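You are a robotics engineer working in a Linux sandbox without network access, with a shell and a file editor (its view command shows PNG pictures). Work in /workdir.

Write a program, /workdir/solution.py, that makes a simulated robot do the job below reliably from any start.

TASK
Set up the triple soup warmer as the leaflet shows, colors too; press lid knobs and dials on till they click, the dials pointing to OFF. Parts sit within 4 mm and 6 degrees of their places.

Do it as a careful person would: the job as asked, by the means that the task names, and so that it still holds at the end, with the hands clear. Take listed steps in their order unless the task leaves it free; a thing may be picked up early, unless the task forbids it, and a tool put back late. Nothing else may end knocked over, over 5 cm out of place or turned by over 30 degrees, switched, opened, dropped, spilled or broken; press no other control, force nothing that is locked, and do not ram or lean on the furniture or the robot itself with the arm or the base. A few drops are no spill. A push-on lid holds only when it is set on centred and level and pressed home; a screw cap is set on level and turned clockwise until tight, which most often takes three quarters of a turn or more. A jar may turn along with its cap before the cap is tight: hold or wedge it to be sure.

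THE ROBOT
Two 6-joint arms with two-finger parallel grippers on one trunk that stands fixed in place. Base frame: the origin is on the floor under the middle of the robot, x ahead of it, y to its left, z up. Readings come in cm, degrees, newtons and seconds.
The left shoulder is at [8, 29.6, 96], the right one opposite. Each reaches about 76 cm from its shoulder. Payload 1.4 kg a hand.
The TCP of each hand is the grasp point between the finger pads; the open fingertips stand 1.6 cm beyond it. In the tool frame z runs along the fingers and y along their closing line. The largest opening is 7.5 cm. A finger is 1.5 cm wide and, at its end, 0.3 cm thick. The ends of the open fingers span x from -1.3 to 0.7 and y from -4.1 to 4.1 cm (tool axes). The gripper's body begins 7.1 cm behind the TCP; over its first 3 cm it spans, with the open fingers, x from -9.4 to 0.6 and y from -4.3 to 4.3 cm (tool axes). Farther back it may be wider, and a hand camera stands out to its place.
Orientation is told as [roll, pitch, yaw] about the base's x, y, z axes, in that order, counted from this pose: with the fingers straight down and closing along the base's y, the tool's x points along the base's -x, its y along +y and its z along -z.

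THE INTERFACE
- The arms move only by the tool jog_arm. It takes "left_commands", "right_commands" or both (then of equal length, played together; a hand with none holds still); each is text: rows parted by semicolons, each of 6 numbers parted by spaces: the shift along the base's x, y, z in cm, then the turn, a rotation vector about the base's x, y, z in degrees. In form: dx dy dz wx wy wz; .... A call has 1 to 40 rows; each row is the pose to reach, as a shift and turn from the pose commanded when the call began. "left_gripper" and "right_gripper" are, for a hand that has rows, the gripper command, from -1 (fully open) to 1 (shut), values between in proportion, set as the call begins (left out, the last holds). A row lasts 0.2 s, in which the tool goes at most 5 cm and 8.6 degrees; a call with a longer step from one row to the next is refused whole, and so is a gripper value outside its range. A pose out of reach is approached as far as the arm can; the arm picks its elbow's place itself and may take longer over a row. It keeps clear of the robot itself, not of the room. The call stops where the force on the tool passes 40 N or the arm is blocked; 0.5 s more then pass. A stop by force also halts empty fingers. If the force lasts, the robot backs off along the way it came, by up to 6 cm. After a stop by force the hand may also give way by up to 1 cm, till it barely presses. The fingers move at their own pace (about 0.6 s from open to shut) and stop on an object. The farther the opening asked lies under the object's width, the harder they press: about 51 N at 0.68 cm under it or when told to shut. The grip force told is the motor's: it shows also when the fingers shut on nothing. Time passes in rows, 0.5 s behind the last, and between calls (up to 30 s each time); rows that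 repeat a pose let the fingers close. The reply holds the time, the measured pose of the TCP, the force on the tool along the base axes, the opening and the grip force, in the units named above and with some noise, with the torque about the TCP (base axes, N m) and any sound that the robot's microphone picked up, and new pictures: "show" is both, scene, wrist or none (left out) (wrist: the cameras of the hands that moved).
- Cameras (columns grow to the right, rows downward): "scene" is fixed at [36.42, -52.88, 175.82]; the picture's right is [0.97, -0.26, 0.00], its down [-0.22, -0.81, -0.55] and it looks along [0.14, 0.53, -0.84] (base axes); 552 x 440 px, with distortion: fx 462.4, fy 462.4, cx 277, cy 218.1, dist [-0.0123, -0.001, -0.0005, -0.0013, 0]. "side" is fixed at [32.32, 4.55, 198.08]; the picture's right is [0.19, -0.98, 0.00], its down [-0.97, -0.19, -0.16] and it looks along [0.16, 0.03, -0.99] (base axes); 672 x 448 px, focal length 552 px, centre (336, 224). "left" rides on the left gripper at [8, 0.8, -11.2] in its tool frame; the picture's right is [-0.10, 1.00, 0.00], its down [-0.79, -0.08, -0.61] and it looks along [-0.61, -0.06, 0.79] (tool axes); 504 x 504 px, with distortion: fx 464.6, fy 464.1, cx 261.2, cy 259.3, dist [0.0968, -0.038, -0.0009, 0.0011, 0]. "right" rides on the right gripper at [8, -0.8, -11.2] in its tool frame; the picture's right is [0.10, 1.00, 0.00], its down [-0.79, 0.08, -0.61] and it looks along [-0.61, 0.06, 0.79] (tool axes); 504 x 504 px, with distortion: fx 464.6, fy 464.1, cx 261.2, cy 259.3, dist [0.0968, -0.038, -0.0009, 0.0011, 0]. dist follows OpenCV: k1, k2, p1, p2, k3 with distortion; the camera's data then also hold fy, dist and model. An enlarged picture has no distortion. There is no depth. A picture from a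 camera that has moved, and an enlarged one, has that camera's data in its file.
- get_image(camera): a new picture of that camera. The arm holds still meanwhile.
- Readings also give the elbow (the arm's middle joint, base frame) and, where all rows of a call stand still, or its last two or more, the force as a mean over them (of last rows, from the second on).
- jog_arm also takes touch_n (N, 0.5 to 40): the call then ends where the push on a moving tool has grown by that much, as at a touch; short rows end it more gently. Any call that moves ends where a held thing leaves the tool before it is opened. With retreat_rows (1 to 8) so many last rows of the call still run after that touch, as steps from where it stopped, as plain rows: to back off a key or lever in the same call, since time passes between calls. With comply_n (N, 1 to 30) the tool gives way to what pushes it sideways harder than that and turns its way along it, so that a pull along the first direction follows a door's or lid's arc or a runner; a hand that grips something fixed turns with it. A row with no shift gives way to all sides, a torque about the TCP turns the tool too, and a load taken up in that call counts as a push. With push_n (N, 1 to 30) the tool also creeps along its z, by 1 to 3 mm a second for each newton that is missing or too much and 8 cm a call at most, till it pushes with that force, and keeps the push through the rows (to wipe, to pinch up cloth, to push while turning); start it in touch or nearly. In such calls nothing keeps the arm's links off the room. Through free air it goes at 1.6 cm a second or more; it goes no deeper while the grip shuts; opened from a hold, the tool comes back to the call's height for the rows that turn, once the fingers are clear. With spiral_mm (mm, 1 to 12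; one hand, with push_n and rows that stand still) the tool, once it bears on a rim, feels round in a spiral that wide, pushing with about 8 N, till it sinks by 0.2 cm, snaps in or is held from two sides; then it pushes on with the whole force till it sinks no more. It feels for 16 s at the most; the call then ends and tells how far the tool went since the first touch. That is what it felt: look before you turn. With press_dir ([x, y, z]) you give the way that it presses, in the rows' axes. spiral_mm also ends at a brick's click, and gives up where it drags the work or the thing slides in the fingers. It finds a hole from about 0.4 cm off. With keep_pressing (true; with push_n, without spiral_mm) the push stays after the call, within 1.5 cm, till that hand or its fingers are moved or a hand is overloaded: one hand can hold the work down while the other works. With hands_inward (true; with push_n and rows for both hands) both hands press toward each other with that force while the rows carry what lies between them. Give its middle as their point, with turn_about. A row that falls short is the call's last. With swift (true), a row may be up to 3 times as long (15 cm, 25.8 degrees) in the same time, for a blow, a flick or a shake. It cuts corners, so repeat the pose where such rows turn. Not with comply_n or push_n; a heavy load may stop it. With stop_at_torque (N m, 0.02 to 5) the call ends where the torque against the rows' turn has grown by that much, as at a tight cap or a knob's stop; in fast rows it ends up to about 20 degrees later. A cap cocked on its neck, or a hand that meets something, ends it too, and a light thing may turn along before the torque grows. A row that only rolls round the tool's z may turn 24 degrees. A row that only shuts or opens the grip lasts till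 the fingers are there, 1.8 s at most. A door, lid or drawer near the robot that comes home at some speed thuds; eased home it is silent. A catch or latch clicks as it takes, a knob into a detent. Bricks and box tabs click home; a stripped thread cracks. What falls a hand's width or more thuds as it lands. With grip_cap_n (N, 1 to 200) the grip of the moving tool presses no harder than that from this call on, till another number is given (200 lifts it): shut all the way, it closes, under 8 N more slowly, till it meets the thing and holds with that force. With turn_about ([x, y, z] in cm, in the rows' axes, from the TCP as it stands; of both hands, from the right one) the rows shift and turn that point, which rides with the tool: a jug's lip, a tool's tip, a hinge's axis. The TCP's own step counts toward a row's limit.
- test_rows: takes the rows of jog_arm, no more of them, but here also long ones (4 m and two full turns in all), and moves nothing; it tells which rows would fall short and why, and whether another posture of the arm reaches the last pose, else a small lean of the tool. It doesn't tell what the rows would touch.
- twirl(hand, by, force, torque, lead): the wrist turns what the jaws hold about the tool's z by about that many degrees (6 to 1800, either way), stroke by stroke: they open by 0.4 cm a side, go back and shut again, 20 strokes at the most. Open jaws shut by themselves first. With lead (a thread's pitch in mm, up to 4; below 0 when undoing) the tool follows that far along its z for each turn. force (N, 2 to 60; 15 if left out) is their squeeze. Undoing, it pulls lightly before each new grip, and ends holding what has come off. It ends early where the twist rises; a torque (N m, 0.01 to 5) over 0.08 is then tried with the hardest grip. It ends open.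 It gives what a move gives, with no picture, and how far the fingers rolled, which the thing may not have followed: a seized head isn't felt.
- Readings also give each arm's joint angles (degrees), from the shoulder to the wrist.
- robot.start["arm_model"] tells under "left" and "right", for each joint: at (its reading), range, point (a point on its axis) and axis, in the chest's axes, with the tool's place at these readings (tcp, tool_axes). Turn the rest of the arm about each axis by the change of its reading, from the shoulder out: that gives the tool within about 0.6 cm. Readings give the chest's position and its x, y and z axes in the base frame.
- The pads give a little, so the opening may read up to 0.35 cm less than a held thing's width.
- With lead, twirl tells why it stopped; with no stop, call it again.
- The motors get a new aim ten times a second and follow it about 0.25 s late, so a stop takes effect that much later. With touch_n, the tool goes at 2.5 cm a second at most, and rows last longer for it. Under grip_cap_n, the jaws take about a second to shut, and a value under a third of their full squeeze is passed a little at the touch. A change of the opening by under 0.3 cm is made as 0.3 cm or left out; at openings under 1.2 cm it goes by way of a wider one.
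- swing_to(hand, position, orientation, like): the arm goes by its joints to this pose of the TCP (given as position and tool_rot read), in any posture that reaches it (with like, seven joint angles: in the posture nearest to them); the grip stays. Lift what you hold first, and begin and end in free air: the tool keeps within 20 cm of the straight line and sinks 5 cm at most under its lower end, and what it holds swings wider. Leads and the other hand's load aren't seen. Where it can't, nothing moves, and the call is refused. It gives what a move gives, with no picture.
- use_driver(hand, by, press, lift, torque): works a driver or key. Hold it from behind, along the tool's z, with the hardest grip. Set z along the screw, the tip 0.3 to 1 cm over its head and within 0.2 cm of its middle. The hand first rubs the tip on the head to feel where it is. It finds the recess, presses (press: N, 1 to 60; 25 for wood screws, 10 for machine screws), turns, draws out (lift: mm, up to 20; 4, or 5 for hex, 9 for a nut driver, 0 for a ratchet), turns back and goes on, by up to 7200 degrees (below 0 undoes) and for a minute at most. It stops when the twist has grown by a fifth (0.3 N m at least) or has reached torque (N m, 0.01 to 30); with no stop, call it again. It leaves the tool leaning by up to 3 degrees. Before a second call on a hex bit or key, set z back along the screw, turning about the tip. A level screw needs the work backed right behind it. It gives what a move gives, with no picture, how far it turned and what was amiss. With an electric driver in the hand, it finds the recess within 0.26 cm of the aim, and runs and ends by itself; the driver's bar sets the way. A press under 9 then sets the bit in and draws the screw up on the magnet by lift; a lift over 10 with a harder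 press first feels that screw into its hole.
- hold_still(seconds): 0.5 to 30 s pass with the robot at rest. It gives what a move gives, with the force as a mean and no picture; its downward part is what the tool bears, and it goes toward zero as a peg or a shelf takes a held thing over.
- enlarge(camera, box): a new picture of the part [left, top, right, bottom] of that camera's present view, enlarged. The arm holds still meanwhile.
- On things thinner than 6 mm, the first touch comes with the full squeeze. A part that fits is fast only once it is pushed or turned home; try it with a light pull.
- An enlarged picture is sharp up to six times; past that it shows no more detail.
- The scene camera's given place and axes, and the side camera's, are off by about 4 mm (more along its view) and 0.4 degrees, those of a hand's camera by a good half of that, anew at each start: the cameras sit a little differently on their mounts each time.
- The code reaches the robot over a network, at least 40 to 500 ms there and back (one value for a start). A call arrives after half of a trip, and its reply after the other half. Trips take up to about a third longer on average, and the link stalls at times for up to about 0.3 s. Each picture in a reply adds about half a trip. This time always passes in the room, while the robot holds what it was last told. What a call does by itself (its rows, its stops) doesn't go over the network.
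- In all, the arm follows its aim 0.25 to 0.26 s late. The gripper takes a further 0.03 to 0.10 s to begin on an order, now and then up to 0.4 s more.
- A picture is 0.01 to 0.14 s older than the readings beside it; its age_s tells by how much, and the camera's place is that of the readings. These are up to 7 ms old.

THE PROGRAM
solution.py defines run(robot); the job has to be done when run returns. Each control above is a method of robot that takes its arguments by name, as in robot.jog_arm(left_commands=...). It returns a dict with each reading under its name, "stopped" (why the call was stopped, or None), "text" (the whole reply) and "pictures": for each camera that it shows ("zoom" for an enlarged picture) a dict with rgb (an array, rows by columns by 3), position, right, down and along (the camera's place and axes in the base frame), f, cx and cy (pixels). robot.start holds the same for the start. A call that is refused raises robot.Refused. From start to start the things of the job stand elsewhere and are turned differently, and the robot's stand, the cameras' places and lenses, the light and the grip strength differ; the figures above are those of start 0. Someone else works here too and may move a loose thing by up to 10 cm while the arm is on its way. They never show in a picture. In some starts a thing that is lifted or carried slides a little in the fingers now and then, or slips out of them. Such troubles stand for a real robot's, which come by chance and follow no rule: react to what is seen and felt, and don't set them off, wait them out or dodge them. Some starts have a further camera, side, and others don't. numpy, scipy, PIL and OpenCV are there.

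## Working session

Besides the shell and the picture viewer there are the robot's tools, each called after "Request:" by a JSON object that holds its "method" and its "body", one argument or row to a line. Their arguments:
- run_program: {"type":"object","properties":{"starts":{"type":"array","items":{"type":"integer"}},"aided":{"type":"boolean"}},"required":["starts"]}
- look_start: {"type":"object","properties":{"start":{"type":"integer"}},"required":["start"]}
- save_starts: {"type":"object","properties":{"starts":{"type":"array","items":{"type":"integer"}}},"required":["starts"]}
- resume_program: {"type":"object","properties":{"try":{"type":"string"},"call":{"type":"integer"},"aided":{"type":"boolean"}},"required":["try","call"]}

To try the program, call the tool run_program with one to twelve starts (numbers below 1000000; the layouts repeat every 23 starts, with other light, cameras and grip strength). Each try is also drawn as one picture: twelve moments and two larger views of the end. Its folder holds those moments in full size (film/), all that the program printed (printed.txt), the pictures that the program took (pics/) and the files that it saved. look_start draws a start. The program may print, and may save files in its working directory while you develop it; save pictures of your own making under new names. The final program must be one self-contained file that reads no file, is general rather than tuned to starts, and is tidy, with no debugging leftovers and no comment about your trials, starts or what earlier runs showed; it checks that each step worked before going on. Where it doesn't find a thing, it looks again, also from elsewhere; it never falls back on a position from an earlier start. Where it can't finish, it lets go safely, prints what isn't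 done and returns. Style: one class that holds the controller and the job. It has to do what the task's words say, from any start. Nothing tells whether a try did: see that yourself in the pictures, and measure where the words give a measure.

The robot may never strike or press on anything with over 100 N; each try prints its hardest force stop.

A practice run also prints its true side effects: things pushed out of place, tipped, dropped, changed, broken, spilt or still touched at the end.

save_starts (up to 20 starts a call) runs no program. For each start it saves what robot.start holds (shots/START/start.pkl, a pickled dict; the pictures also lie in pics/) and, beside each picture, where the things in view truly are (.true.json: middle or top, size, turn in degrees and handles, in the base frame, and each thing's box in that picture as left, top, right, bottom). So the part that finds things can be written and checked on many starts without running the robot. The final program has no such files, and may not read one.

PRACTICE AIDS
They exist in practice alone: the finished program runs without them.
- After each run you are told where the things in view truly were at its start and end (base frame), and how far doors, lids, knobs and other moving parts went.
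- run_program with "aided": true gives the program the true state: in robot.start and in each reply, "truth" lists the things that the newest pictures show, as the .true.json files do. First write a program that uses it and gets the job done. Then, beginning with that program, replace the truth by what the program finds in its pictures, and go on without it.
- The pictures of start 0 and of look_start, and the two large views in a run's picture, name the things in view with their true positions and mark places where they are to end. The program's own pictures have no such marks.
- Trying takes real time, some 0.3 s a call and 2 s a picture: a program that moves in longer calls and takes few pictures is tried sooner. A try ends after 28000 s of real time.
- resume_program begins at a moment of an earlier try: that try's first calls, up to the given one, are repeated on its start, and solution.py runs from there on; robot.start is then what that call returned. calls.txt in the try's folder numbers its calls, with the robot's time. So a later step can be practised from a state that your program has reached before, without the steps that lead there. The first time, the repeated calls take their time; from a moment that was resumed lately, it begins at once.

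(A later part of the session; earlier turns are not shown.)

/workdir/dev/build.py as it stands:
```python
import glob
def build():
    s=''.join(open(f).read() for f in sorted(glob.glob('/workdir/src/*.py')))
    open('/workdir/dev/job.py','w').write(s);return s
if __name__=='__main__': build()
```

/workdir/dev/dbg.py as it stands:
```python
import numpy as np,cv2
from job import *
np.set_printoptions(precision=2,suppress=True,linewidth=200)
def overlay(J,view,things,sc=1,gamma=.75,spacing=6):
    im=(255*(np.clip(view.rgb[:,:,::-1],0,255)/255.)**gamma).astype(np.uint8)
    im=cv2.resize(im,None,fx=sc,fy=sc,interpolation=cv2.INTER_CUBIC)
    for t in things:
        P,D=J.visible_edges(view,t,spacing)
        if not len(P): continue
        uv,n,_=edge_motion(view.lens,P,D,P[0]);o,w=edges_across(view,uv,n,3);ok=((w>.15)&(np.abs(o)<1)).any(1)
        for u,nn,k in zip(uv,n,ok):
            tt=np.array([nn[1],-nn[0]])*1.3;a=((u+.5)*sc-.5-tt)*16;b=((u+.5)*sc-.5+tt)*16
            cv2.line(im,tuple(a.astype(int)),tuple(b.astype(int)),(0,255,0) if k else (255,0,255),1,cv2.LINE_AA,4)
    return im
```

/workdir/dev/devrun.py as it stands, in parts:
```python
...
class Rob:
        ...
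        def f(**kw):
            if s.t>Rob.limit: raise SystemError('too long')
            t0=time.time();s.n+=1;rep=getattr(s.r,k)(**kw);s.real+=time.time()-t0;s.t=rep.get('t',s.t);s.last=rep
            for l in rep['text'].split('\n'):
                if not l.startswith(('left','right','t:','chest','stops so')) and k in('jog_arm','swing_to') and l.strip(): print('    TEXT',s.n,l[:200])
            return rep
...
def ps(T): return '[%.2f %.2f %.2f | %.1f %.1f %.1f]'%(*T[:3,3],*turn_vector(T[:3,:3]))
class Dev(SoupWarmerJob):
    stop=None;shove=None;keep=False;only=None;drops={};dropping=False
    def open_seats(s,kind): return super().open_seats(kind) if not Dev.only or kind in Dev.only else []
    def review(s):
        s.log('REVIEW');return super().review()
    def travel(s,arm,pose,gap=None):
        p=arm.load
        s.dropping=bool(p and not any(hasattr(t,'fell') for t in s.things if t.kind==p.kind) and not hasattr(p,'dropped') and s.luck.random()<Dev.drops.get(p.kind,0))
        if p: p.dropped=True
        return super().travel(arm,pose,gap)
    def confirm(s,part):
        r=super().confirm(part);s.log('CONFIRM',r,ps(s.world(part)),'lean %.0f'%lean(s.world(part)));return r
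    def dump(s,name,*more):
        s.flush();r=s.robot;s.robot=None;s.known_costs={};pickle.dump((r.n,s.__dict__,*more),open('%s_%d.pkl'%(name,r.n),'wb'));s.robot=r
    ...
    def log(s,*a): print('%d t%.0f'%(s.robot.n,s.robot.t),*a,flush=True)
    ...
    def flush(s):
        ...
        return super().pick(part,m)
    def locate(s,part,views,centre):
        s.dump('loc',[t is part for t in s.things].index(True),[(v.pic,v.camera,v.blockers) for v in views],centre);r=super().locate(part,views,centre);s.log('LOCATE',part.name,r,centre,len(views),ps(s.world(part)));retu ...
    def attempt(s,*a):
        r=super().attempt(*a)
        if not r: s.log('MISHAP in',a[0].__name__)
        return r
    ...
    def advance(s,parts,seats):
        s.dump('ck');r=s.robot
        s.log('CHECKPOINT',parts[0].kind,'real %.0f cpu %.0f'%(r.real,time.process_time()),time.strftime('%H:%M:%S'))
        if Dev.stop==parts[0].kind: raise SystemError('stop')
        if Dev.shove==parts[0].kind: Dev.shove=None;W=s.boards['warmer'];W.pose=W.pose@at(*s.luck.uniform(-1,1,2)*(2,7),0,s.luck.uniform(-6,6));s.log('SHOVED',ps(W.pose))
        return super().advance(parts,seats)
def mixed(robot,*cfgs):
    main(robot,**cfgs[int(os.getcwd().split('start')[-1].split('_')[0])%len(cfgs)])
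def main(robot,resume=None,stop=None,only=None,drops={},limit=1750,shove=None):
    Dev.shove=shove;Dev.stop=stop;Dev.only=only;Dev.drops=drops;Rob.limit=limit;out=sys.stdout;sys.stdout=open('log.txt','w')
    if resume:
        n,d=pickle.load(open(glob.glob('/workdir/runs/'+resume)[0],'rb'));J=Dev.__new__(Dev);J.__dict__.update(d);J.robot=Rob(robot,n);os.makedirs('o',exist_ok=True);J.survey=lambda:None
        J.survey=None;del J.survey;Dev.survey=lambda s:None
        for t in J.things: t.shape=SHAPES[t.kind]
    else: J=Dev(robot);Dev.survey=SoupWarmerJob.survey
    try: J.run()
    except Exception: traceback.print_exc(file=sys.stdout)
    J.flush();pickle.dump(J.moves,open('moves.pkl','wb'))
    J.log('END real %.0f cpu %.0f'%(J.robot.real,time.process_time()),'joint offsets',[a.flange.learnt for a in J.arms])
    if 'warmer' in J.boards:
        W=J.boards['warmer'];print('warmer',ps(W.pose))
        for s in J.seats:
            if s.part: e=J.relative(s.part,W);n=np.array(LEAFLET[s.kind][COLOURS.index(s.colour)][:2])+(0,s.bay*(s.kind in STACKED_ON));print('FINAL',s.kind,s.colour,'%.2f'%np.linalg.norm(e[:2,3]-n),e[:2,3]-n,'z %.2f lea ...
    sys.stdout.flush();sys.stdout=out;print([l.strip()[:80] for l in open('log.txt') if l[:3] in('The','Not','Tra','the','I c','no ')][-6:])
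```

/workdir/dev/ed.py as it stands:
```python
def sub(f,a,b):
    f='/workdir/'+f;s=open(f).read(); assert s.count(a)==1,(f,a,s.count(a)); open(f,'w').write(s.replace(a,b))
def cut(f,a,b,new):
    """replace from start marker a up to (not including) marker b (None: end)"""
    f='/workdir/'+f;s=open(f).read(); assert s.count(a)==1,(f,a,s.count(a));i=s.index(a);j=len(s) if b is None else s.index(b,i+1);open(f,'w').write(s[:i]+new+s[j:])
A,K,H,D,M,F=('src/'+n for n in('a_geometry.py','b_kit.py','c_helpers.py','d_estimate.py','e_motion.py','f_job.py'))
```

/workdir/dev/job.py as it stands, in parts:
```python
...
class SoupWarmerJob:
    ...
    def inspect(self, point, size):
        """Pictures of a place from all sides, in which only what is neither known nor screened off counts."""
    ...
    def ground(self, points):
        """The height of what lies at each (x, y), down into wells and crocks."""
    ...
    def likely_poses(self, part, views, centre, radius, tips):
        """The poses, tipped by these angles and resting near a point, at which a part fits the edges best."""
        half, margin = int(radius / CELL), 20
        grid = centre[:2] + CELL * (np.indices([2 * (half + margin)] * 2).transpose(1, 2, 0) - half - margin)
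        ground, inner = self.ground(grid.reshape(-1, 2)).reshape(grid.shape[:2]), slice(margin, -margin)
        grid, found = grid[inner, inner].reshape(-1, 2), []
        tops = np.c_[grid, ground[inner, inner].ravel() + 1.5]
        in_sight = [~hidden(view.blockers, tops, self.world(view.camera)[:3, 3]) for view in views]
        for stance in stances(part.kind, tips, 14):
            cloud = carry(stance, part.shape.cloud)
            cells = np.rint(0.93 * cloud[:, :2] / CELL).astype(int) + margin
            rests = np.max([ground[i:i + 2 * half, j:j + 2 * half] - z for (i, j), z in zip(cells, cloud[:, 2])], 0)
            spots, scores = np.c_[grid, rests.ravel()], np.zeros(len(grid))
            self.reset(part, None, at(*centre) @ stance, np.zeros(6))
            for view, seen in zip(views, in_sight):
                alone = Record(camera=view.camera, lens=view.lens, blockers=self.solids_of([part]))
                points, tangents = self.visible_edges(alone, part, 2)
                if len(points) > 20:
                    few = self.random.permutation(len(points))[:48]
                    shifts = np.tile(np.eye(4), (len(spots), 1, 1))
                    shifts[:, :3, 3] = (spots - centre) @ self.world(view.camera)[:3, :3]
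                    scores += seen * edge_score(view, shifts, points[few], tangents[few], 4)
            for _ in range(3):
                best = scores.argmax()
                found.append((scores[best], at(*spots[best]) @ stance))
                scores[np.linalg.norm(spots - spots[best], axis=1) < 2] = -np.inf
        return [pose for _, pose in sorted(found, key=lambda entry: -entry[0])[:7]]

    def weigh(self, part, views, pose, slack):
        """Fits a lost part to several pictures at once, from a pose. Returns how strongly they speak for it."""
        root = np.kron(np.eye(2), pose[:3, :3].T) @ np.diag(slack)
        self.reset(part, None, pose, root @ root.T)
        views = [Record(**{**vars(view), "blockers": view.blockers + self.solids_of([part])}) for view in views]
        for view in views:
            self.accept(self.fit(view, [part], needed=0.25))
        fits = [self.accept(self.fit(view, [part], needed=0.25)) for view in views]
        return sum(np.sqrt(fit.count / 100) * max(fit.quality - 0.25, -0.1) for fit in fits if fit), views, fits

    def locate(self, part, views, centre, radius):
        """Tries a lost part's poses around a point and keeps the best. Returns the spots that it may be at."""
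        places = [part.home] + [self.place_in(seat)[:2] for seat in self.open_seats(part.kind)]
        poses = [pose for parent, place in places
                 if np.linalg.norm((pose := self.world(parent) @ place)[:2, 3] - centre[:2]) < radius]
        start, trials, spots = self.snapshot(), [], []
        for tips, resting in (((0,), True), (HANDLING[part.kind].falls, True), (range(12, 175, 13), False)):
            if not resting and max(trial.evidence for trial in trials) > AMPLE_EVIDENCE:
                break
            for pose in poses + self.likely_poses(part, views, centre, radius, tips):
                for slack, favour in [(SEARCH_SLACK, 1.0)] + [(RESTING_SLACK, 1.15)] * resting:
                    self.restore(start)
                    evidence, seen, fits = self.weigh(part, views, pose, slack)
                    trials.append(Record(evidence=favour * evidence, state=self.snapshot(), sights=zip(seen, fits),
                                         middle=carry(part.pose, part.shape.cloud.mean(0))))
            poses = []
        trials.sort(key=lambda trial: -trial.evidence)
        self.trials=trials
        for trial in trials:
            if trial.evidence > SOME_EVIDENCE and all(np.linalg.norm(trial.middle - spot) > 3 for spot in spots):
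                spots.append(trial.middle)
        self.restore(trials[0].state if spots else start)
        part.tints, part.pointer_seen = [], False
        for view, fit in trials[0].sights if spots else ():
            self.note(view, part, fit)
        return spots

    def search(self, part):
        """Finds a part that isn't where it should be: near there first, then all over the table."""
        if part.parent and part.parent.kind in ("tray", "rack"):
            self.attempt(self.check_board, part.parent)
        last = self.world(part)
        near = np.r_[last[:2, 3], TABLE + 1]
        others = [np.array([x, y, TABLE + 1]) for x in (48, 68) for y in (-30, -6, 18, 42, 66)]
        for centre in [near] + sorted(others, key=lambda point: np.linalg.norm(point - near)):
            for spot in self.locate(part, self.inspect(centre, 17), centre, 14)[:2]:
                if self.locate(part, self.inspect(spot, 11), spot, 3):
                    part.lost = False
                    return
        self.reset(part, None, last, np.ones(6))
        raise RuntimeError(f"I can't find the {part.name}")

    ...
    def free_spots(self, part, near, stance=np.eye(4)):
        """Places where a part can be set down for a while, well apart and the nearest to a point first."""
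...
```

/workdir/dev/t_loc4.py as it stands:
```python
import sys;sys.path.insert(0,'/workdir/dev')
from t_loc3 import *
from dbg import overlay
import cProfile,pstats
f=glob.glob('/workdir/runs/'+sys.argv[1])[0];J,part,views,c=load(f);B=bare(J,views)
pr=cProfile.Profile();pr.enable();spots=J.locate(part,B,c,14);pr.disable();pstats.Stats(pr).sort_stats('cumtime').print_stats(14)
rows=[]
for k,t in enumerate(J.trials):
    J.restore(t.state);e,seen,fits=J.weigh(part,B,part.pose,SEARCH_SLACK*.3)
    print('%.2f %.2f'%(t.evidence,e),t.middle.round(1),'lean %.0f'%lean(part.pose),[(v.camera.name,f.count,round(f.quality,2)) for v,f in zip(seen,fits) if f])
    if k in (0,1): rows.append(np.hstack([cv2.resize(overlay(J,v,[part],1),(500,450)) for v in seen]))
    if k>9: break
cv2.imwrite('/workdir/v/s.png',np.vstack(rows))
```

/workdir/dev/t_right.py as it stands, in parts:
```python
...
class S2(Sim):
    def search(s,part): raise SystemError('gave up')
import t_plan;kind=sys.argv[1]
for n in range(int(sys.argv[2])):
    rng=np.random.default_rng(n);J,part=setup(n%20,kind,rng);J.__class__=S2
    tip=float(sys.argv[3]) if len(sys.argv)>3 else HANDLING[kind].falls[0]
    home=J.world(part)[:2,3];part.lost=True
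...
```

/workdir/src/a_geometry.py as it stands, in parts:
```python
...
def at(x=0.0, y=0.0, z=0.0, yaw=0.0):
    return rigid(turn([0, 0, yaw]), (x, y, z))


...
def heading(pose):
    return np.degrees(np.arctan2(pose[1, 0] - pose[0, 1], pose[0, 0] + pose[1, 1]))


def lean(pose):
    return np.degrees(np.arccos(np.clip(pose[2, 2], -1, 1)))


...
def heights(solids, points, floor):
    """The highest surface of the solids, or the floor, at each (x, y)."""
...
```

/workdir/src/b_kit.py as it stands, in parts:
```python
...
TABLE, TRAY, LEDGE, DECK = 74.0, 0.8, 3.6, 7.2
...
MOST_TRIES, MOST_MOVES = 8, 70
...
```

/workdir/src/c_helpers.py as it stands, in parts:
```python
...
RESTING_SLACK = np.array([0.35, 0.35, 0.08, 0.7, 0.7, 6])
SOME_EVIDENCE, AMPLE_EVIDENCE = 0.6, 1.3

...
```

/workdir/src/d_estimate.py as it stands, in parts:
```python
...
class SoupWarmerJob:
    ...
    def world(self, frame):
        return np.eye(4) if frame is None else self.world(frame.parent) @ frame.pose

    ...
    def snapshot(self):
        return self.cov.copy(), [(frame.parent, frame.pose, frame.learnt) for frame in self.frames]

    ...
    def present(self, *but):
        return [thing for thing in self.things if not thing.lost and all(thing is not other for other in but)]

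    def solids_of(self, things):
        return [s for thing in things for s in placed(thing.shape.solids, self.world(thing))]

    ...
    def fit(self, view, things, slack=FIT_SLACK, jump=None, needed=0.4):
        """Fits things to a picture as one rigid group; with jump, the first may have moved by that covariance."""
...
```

View /workdir/v/s.png

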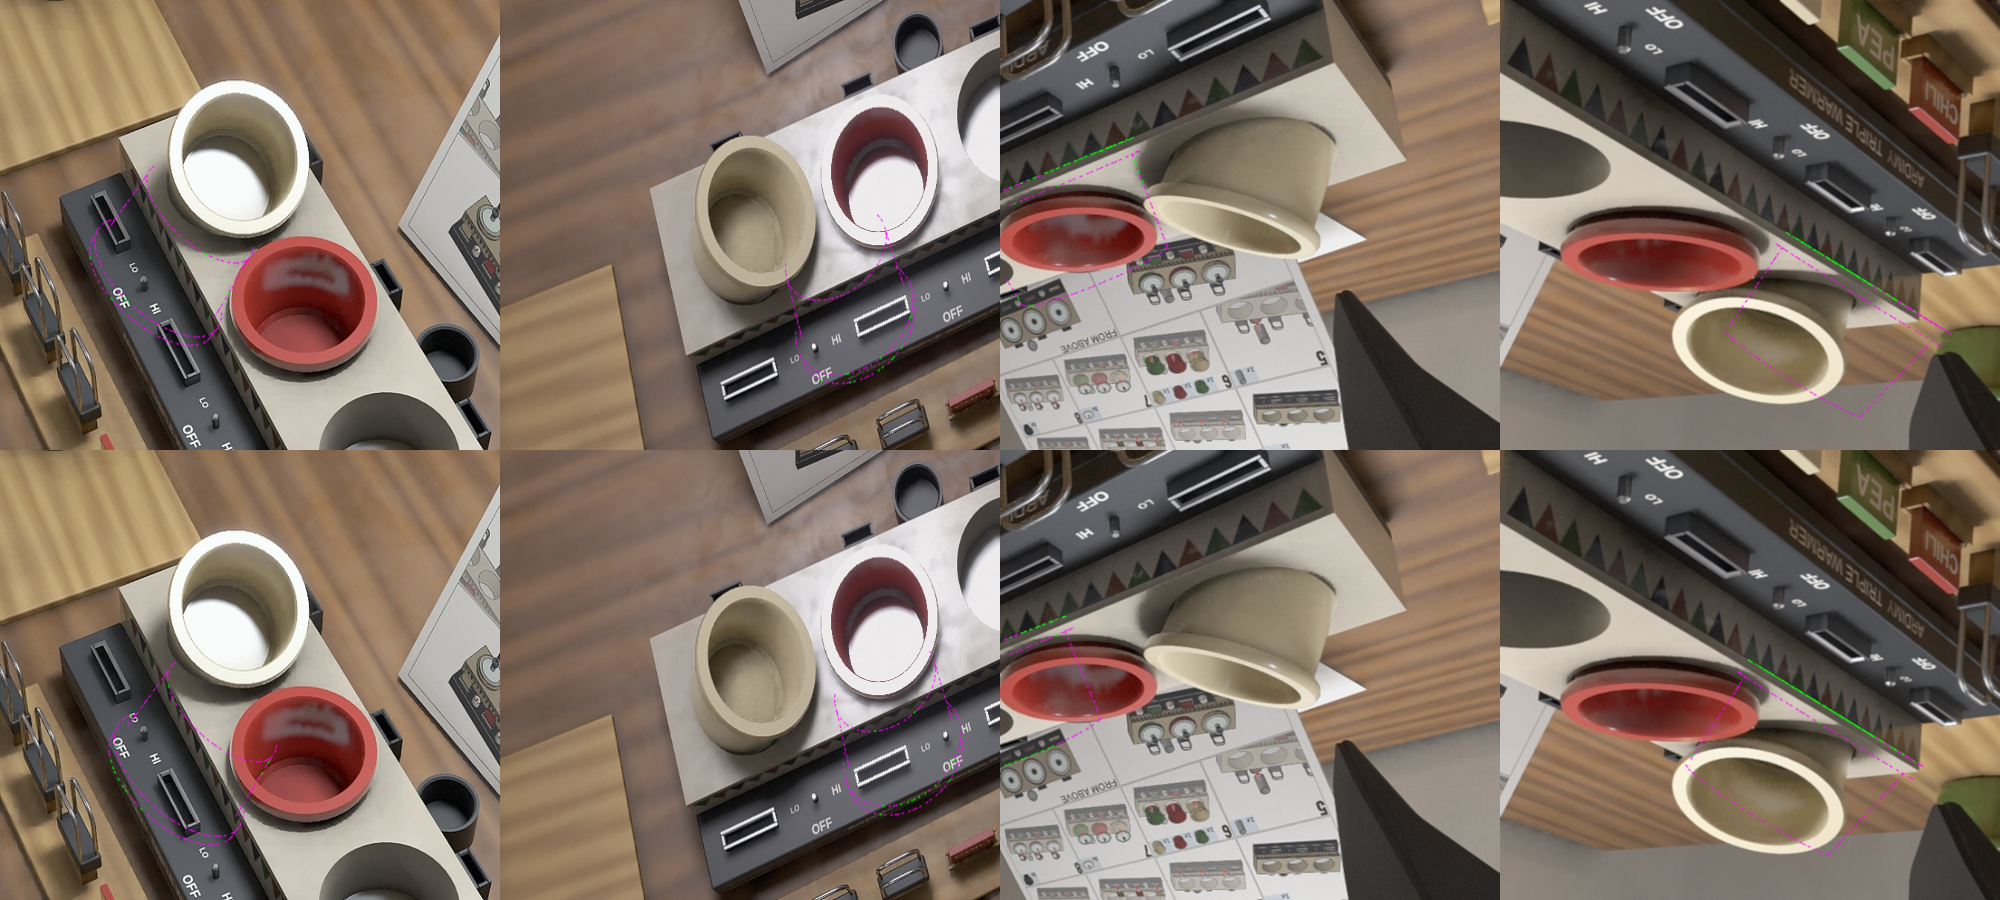

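```bash
cd /workdir/dev; python3 - <<'E'
from ed import *
sub(F,"tops = np.c_[grid, ground[inner, inner].ravel() + 1.5]","tops = np.c_[grid, heights(self.solids_of(self.present()), grid, TABLE) + 1.5]")
E
cd ..; python3 dev/build.py; grep -n -A25 '^209 ' runs/028_start82/log.txt | cut -c1-170 | head -50; python3 dev/t_loc4.py '028*82/loc_209.pkl' 2>&1 | cut -c1-200 | tail -n 11
```

```text
207:209 t417   see right wa69 li79 li71 li48 cr82 cr87 
208:209 t417 LOCATE knob True [58.42 -0.72 75.  ] 4 [55.85 -3.98 75.80 | 61.2 61.7 -69.8]
209-210 t417   see scene wa94 li82 cr97 li63 cr85 di64 kn100 | knob [55.89 -3.85 75.67 | 61.4 61.6 -69.7] sd[0.16 0.18 0.22]
210-211 t417   see side li89 wa96 cr73 di84 di77 di80 kn80 | knob [55.96 -4.08 75.49 | 62.0 61.9 -69.0] sd[0.08 0.17 0.18]
211-212 t417   see left li80 wa90 re63 cr93 ma79 ra38! kn91 | knob [55.98 -4.04 75.56 | 61.6 61.9 -68.9] sd[0.07 0.17 0.18]
212-213 t417   see right wa74 li83 li74 li54 cr82 cr89 kn20! | knob [55.98 -4.04 75.56 | 61.7 61.7 -68.8] sd[0.07 0.17 0.18]
213-213 t417 CONFIRM True [55.98 -4.04 75.56 | 61.7 61.7 -68.8] lean 81
214-213 t417 NOT SEATED knob [-34.81 -10.92 -9.30 | 96.9 28.1 -112.5]
215-213 t417 NOT SEATED knob [-22.15 -8.95 -9.41 | 90.0 37.2 -103.3]
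216-213 t417 NOT SEATED knob [-9.30 -8.30 -9.39 | 61.2 62.3 -68.1]
217-213 t417 REVIEW
218-214 t417   see scene li78 li85 re73 cr93 re70 cr92 wa90 | warmer [65.30 17.83 74.03 | -0.1 0.0 0.1] sd[0.17 0.21 0.08]
219-215 t417   see side li45 li91 cr76 li57 cr71 cr75 wa97 | warmer [65.31 17.79 74.00 | -0.1 0.1 0.1] sd[0.17 0.19 0.03]
220-216 t417   see left re46 li75 re46 li84 cr94 cr88 wa94 | warmer [65.33 17.79 73.98 | -0.1 -0.0 0.1] sd[0.17 0.19 0.02]
221-217 t417   see right li78 li74 li60 cr89 cr81 cr90 wa72 | warmer [65.32 17.80 73.98 | -0.1 -0.0 0.1] sd[0.17 0.19 0.02]
222-217 t417 CONFIRM True [65.32 17.80 73.98 | -0.1 -0.0 0.1] lean 0
223-218 t417   see scene wa92 li88 re72 cr91 re60 cr84 li79 | lid [0.01 -0.00 6.46 | -0.1 0.5 62.5] sd[0.02 0.02 0.02]
224-219 t417   see side li56 wa91 cr74 cr78 li56 | lid [0.02 0.01 6.46 | -0.1 0.5 62.5] sd[0.02 0.02 0.02]
225-220 t417   see left wa92 li84 cr91 re57 re58 cr87 li71 | lid [0.02 0.01 6.46 | -0.1 0.4 62.4] sd[0.02 0.02 0.01]
226-221 t417   see right li77 wa66 cr88 re71 cr82 li45! cr82 li74 | lid [0.02 0.01 6.46 | -0.1 0.5 62.4] sd[0.02 0.02 0.01]
227-221 t417 SEATED cream crock [0.09 -0.09 0.07 | 0.3 -0.3 -5.3]
228-221 t417 SEATED lid [0.02 0.01 0.02 | -0.1 0.5 62.4]
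229-222 t417   see scene li79 wa87 li86 cr82 cr88 re74 cr91 li85 | lid [0.04 0.02 6.48 | -0.4 -0.2 87.9] sd[0.01 0.01 0.01]
230-223 t417   see side li57 li93 wa92 cr76 cr79 cr74 li54 | lid [0.05 0.02 6.48 | -0.4 -0.2 87.9] sd[0.01 0.01 0.01]
231-224 t417   see left wa91 li85 li67 re61 cr94 cr90 cr95 li77 | lid [0.05 0.02 6.48 | -0.4 -0.2 87.9] sd[0.01 0.01 0.01]
232-225 t417   see right wa73 li72 li72 cr92 cr83 cr93 li78 | lid [0.05 0.02 6.48 | -0.4 -0.2 87.9] sd[0.01 0.01 0.01]
233-225 t417 SEATED red crock [-0.13 0.21 0.04 | 0.2 0.2 -42.8]
0.23 0.26 [56.1 -6.6 75.8] lean 81 [('scene', 32, np.float64(0.55)), ('side', 51, np.float64(0.17)), ('left', 25, np.float64(0.62)), ('right', 59, np.float64(0.2))]
0.18 0.10 [55.9 -6.1 75.7] lean 47 [('side', 48, np.float64(0.24)), ('right', 48, np.float64(0.4))]
0.16 0.15 [56.1 -6.4 75.7] lean 72 [('scene', 23, np.float64(0.68)), ('side', 52, np.float64(0.21)), ('right', 54, np.float64(0.21))]
0.02 -0.04 [55.9 -6.1 75.8] lean 64 [('side', 49, np.float64(0.19)), ('right', 53, np.float64(0.25))]
0.00 -0.02 [56.4 -6.5 75.8] lean 79 [('scene', 24, np.float64(0.45)), ('side', 53, np.float64(0.18)), ('right', 54, np.float64(0.13))]
-0.02 -0.04 [56.3 -6.1 75.8] lean 67 [('side', 50, np.float64(0.23)), ('right', 51, np.float64(0.21))]
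-0.03 -0.17 [54.2  1.  78.6] lean 12 [('scene', 55, np.float64(0.18)), ('side', 42, np.float64(0.19)), ('left', 61, np.float64(0.21)), ('right', 60, np.float64(0.18))]
-0.05 -0.10 [53.4  0.5 78.7] lean 79 [('scene', 51, np.float64(0.11)), ('side', 48, np.float64(0.08)), ('left', 65, np.float64(0.4)), ('right', 56, np.float64(0.06))]
-0.07 -0.25 [54.9  1.  78.7] lean 80 [('scene', 44, np.float64(0.17)), ('side', 56, np.float64(0.18)), ('left', 61, np.float64(0.14)), ('right', 53, np.float64(0.15))]
-0.08 -0.01 [56.3 -6.3 75.5] lean 66 [('side', 53, np.float64(0.26)), ('right', 45, np.float64(0.23))]
-0.08 -0.14 [54.6  0.5 78.8] lean 79 [('scene', 54, np.float64(0.12)), ('side', 51, np.float64(0.36)), ('left', 66, np.float64(0.15)), ('right', 63, np.float64(0.17))]
```

View /workdir/v/s.png

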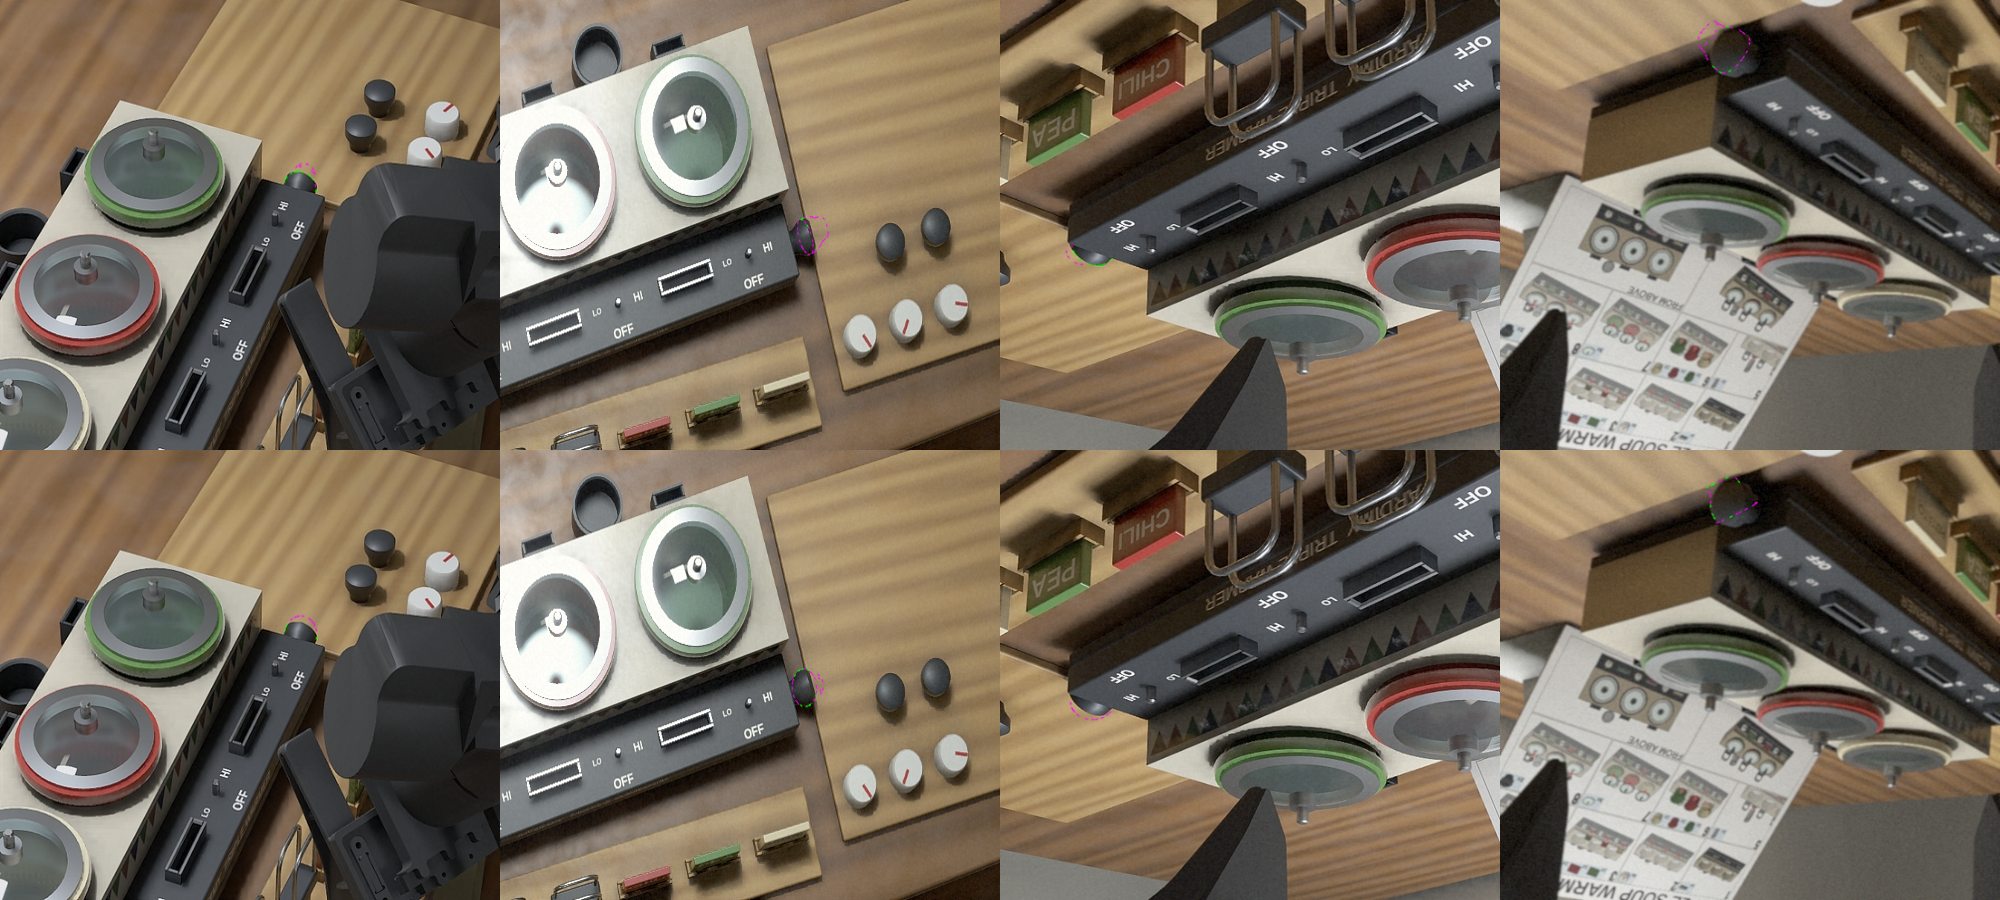

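```bash
cd /workdir/dev; cat ../v/l0.txt ../v/l1.txt | grep -A3 'start77' | cut -c1-150; python3 - <<'E'
from ed import *
sub(F,"grid, TABLE) + 1.5]","grid, TABLE) + 2.5]")
sub(F,"key=lambda entry: -entry[0])[:7]]","key=lambda entry: -entry[0])[:4 if tips == (0,) else 10]]")
sub(F,"def locate(self, part, views, centre, radius):","def locate(self, part, views, centre, radius, needed):")
sub(F,"if trial.evidence > SOME_EVIDENCE and","if trial.evidence > needed and")
sub(F,"max(fit.quality - 0.25, -0.1)","max(fit.quality - 0.25, -0.2)")
sub(F,'''        for centre in [near] + sorted(others, key=lambda point: np.linalg.norm(point - near)):
            for spot in self.locate(part, self.inspect(centre, 17), centre, 14)[:2]:
                if self.locate(part, self.inspect(spot, 11), spot, 3):
''','''        needed = FAIR_EVIDENCE if part.tries < MOST_TRIES // 2 else FAIR_EVIDENCE / 2
        for centre in [near] + sorted(others, key=lambda point: np.linalg.norm(point - near)):
            for spot in self.locate(part, self.inspect(centre, 17), centre, 14, FAINT_EVIDENCE)[:2]:
                if self.locate(part, self.inspect(spot, 11), spot, 3, needed):
''')
sub(H,"SOME_EVIDENCE, AMPLE_EVIDENCE = 0.6, 1.3","FAINT_EVIDENCE, FAIR_EVIDENCE, AMPLE_EVIDENCE = 0.15, 0.6, 1.1")
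E
cd ..; sed -i 's/c,14)/c,14,.15)/' dev/t_loc3.py dev/t_loc4.py; python3 dev/build.py; for k in 0 1; do timeout 560 python3 dev/t_loc3.py $k 2 '028*start79/loc*' '028*82/loc_209*' '028*76/loc_160*' '028*77/loc_89*' '028*77/loc_11*' '028*80/loc*' '026*50/loc_[17]*' > v/l$k.txt 2>&1 & done; wait; cat v/l0.txt v/l1.txt
```

```text
028_start77/loc_47.pkl dial 31 s 31 OLD  dial True [46.77 -8.7  75.  ] 2 [59.66 -4.47 75.38 | 68.8 71.1 -67.4]
    0.47 mid[47.8 -11.5 75.6] org[47.8 -11.5 74.8] lean 0
    0.27 mid[47.5 -11.8 76.2] org[47.5 -11.5 76.9] lean 159
    0.26 mid[47.5 -11.5 75.6] org[47.7 -11.6 76.4] lean 165
028_start77/loc_113.pkl dial 33 s 29 OLD  dial True [ 48.02 -11.5   75.  ] 2 [48.04 -11.50 74.68 | -0.1 -11.4 -1.0]
    0.48 mid[47.7 -11.5 75.6] org[47.7 -11.5 74.8] lean 0
    0.37 mid[43.3 -0.4 76.4] org[42.5 -0.3 76.3] lean 82
    0.27 mid[47.7 -11.5 75.5] org[47.8 -11.5 76.3] lean 170
--
028_start77/loc_89.pkl dial 120 s 29 OLD  dial True [59.8  -4.47 75.  ] 4 [48.14 -11.49 74.61 | 0.3 -11.8 -1.6]
    0.50 mid[47.8 -11.5 75.6] org[47.8 -11.5 74.8] lean 0
    0.21 mid[58.3 2.5 80.3] org[57.8 2.5 79.7] lean 36
    0.21 mid[47.7 -11.5 75.8] org[47.9 -11.4 76.6] lean 172
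028_start79/loc_57.pkl crock 81 s 38 OLD  cream crock True [66.49 31.91 75.  ] 4 [64.68 32.99 79.22 | 21.4 21.5 -93.7]
    3.09 mid[64.2 30.6 83.3] org[64.3 32.7 79.2] lean 27
    -0.02 mid[64.3 28.8 87.2] org[64.3 26.7 91.2] lean 152
    -0.45 mid[64.7 30.8 85.0] org[65.9 33.6 81.6] lean 41
028_start76/loc_160.pkl marker 100 s 42 OLD  green marker True [48.47  9.7  75.  ] 4 [44.67 9.95 75.40 | 2.5 95.1 -4.9]
    0.72 mid[46.5 9.9 75.6] org[48.3 9.6 75.1] lean 72
    0.70 mid[46.5 9.8 75.5] org[44.7 10.1 76.0] lean 103
    0.34 mid[45.8 9.2 75.2] org[45.8 7.3 74.9] lean 77
028_start77/loc_113.pkl dial 34 s 38 OLD  dial True [ 48.02 -11.5   75.  ] 2 [48.04 -11.50 74.68 | -0.1 -11.4 -1.0]
    0.48 mid[47.8 -11.5 75.6] org[47.8 -11.5 74.8] lean 0
    0.37 mid[59.7 -5.3 75.5] org[59.7 -4.5 75.5] lean 90
    0.23 mid[60.0 -5.4 75.5] org[60.0 -6.2 75.5] lean 89
Traceback (most recent call last):
  File "/workdir/dev/t_loc3.py", line 17, in <module>
    spots=J.locate(part,bare(J,views),c,14,.15)
  File "/workdir/dev/job.py", line 1386, in locate
    places = [part.home] + [self.place_in(seat)[:2] for seat in self.open_seats(part.kind)]
                                                                ~~~~~~~~~~~~~~~^^^^^^^^^^^
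  File "/workdir/dev/job.py", line 1720, in open_seats
    return [seat for seat in self.seats if seat.kind == kind and not seat.part and self.place_in(seat)[0]]
                                                                                   ~~~~~~~~~~~~~^^^^^^
  File "/workdir/dev/job.py", line 1478, in place_in
    return seat.below.part if seat.below else self.boards["warmer"], seat.pose, HANDLING[seat.kind].entry
                              ^^^^^^^^^^
AttributeError: 'types.SimpleNamespace' object has no attribute 'below'
028_start82/loc_209.pkl knob 61 s 40 OLD  knob True [58.42 -0.72 75.  ] 4 [55.85 -3.98 75.80 | 61.2 61.7 -69.8]
    0.47 mid[56.0 -4.7 75.8] org[56.0 -3.9 75.6] lean 73
    0.33 mid[55.6 -5.8 75.8] org[55.1 -6.5 75.7] lean 80
    0.31 mid[56.0 -5.2 75.3] org[56.1 -5.2 74.5] lean 8
028_start77/loc_89.pkl dial 65 s 38 OLD  dial True [59.8  -4.47 75.  ] 4 [48.14 -11.49 74.61 | 0.3 -11.8 -1.6]
    0.50 mid[47.8 -11.5 75.6] org[47.8 -11.5 74.8] lean 0
    0.30 mid[47.8 -11.5 75.5] org[47.9 -11.5 76.3] lean 169
    0.11 mid[58.3 2.5 80.3] org[57.8 2.5 79.7] lean 36
028_start80/loc_97.pkl lid 77 s 38 OLD  lid True [66.83 -7.34 75.  ] 4 [65.00 -14.18 76.85 | 5.8 29.4 -31.9]
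    1.02 mid[65.4 -14.4 77.6] org[65.0 -14.2 76.9] lean 29
    0.62 mid[65.2 -14.2 77.6] org[65.6 -14.4 78.4] lean 150
    -0.35 mid[65.8 -12.5 78.5] org[66.2 -12.7 79.2] lean 150
Traceback (most recent call last):
  File "/workdir/dev/t_loc3.py", line 17, in <module>
    spots=J.locate(part,bare(J,views),c,14,.15)
  File "/workdir/dev/job.py", line 1386, in locate
    places = [part.home] + [self.place_in(seat)[:2] for seat in self.open_seats(part.kind)]
                                                                ~~~~~~~~~~~~~~~^^^^^^^^^^^
  File "/workdir/dev/job.py", line 1720, in open_seats
    return [seat for seat in self.seats if seat.kind == kind and not seat.part and self.place_in(seat)[0]]
                                                                                   ~~~~~~~~~~~~~^^^^^^
  File "/workdir/dev/job.py", line 1478, in place_in
    return seat.below.part if seat.below else self.boards["warmer"], seat.pose, HANDLING[seat.kind].entry
                              ^^^^^^^^^^
AttributeError: 'types.SimpleNamespace' object has no attribute 'below'
```

```bash
cd /workdir/dev; python3 - <<'E'
from ed import *
R='dev/devrun.py'
cut(R,"    def confirm(s,part):","    def dump(s","""    def search(s,part):
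        s.log('SEARCH',part.name,ps(s.world(part)),'tries',part.tries);super().search(part);s.log('FOUND',part.name,ps(s.world(part)),'lean %.0f'%lean(s.world(part)),'pointer',part.pointer_seen,'tints',np.round(part.tints,2))
    def inspect(s,point,size):
        r=super().inspect(point,size);s.flush();return r
""")
cut(R,"    def locate(s,part,views,centre):","    def attempt(s","""    def locate(s,part,views,centre,radius,needed):
        t0=time.process_time();s.dump('loc',[t is part for t in s.things].index(True),[(v.pic,v.camera,v.blockers) for v in views],centre);r=super().locate(part,views,centre,radius,needed);T=s.trials;s.trials=None
        s.log('LOCATE',part.name,centre,radius,[v.camera.name for v in views],'cpu %.0f'%(time.process_time()-t0));seen=[]
        for t in T:
            pose=t.state[1][[x is part for x in s.frames].index(True)][1]
            if any(np.linalg.norm(t.middle-m)<1.5 and pose[:3,2]@z>.9 for m,z in seen) or len(seen)>2: continue
            seen.append((t.middle,pose[:3,2]));print('      CAND %.2f'%t.evidence,ps(pose),'lean %.0f'%lean(pose),[(f.count,round(float(f.quality),2)) for f in t.fits if f])
        return r
""")
sub(R,"        return super().advance(parts,seats)","""        for p in parts:
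            if Dev.fakes.get(p.kind,0)>sum(hasattr(t,'faked') for t in s.things if t.kind==p.kind) and not hasattr(p,'faked') and p.parent is p.home[0] and not p.lost and not any(getattr(t,'faked',0)==1 for t in s.things):
                here=s.world(p)[:3,3];spots=[x for x in s.free_spots(p,here) if 3<np.linalg.norm((s.world(x[0])@x[1])[:3,3]-here)<10.5 and x[0] is p.parent]
                p.faked=2
                if spots: x=spots[s.luck.integers(len(spots))];s.log('FAKE MOVE',p.name,ps(s.world(p)));p.pose=x[1]@at(yaw=heading(p.pose));p.home=x[0],x[1];p.faked=1;p.tries=-.9;s.log('   to',ps(s.world(p)))
        if any(getattr(p,'faked',0)==1 and p.lost for p in parts):
            for p in parts: p.faked=2 if getattr(p,'faked',0)==1 else getattr(p,'faked',None) or 0;p.faked or delattr(p,'faked')
        return super().advance(parts,seats)""")
sub(R,"stop=None;shove=None;","stop=None;fakes={};shove=None;")
sub(R,"limit=1750,shove=None):\n    Dev.shove=shove;","limit=1750,shove=None,fakes={}):\n    Dev.fakes=fakes;Dev.shove=shove;")
sub(F,"state=self.snapshot(), sights=zip(seen, fits),","state=self.snapshot(), views=seen, fits=fits,")
sub(F,"for view, fit in trials[0].sights if spots else ():","for view, fit in zip(trials[0].views, trials[0].fits) if spots else ():")
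E
cd ..; python3 dev/build.py; cat > solution.py <<'E'
import sys
sys.path.insert(0,'/workdir/dev')
import devrun
def run(robot): devrun.mixed(robot,
  dict(only=['dial'],fakes=dict(dial=3),limit=600),
  dict(only=['dial'],fakes=dict(dial=2),drops=dict(dial=.5),limit=700),
  dict(only=['crock','lid','knob'],fakes=dict(lid=1,knob=2),limit=1100),
  dict(only=['cup','crock'],fakes=dict(cup=1),drops=dict(crock=.6),limit=900),
  dict(only=['cup'],drops=dict(cup=1),limit=700),
  dict(only=['crock','lid'],drops=dict(lid=.6),fakes=dict(crock=1),limit=1000))
E
python3 -c "import sys;sys.path.insert(0,'dev');import devrun"; python3 dev/t_plan.py "[4]" 2>&1 | tail -5; cat dev/rep.sh
```

```text
The warmer is set up.
4 diL28/4 diR36/5 diL38/7 maL18/1 maL30/2 maL28/3 reL54/2 reL60/2 reL64/6d0.6 cuL62/7d1.2 crL40/2 crL56/3 crL64/4 liR56/4 liL60/6 li*R38/0 liL42/1 knL40/1 knL46/2 knL52/3 rows 2113 35s
#!/bin/bash
# summary of a batch
for d in /workdir/runs/$1*; do echo "== $(basename $d) $(grep 'END real' $d/log.txt | cut -d' ' -f1-7) misses: $(awk '/PICK/{k=$4; if($5!~/^\[/)k=$5} /lower False/{printf "%s ",k}' $d/log.txt) worst: $(grep FINAL $d/log.txt | sort -k4 -n | tail -1 | cut -d' ' -f2-4)"
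grep -v "  see \|steer\| t[0-9]* SEATED \|PICK\|CHECKP\|lower\|push\|grip [0-9]\|heard: snap\|TEXT.*blocked\|board\|FINAL\|END real\|^warmer\|is set up" $d/log.txt | cut -c1-150 | head -${2:-14}; done
```

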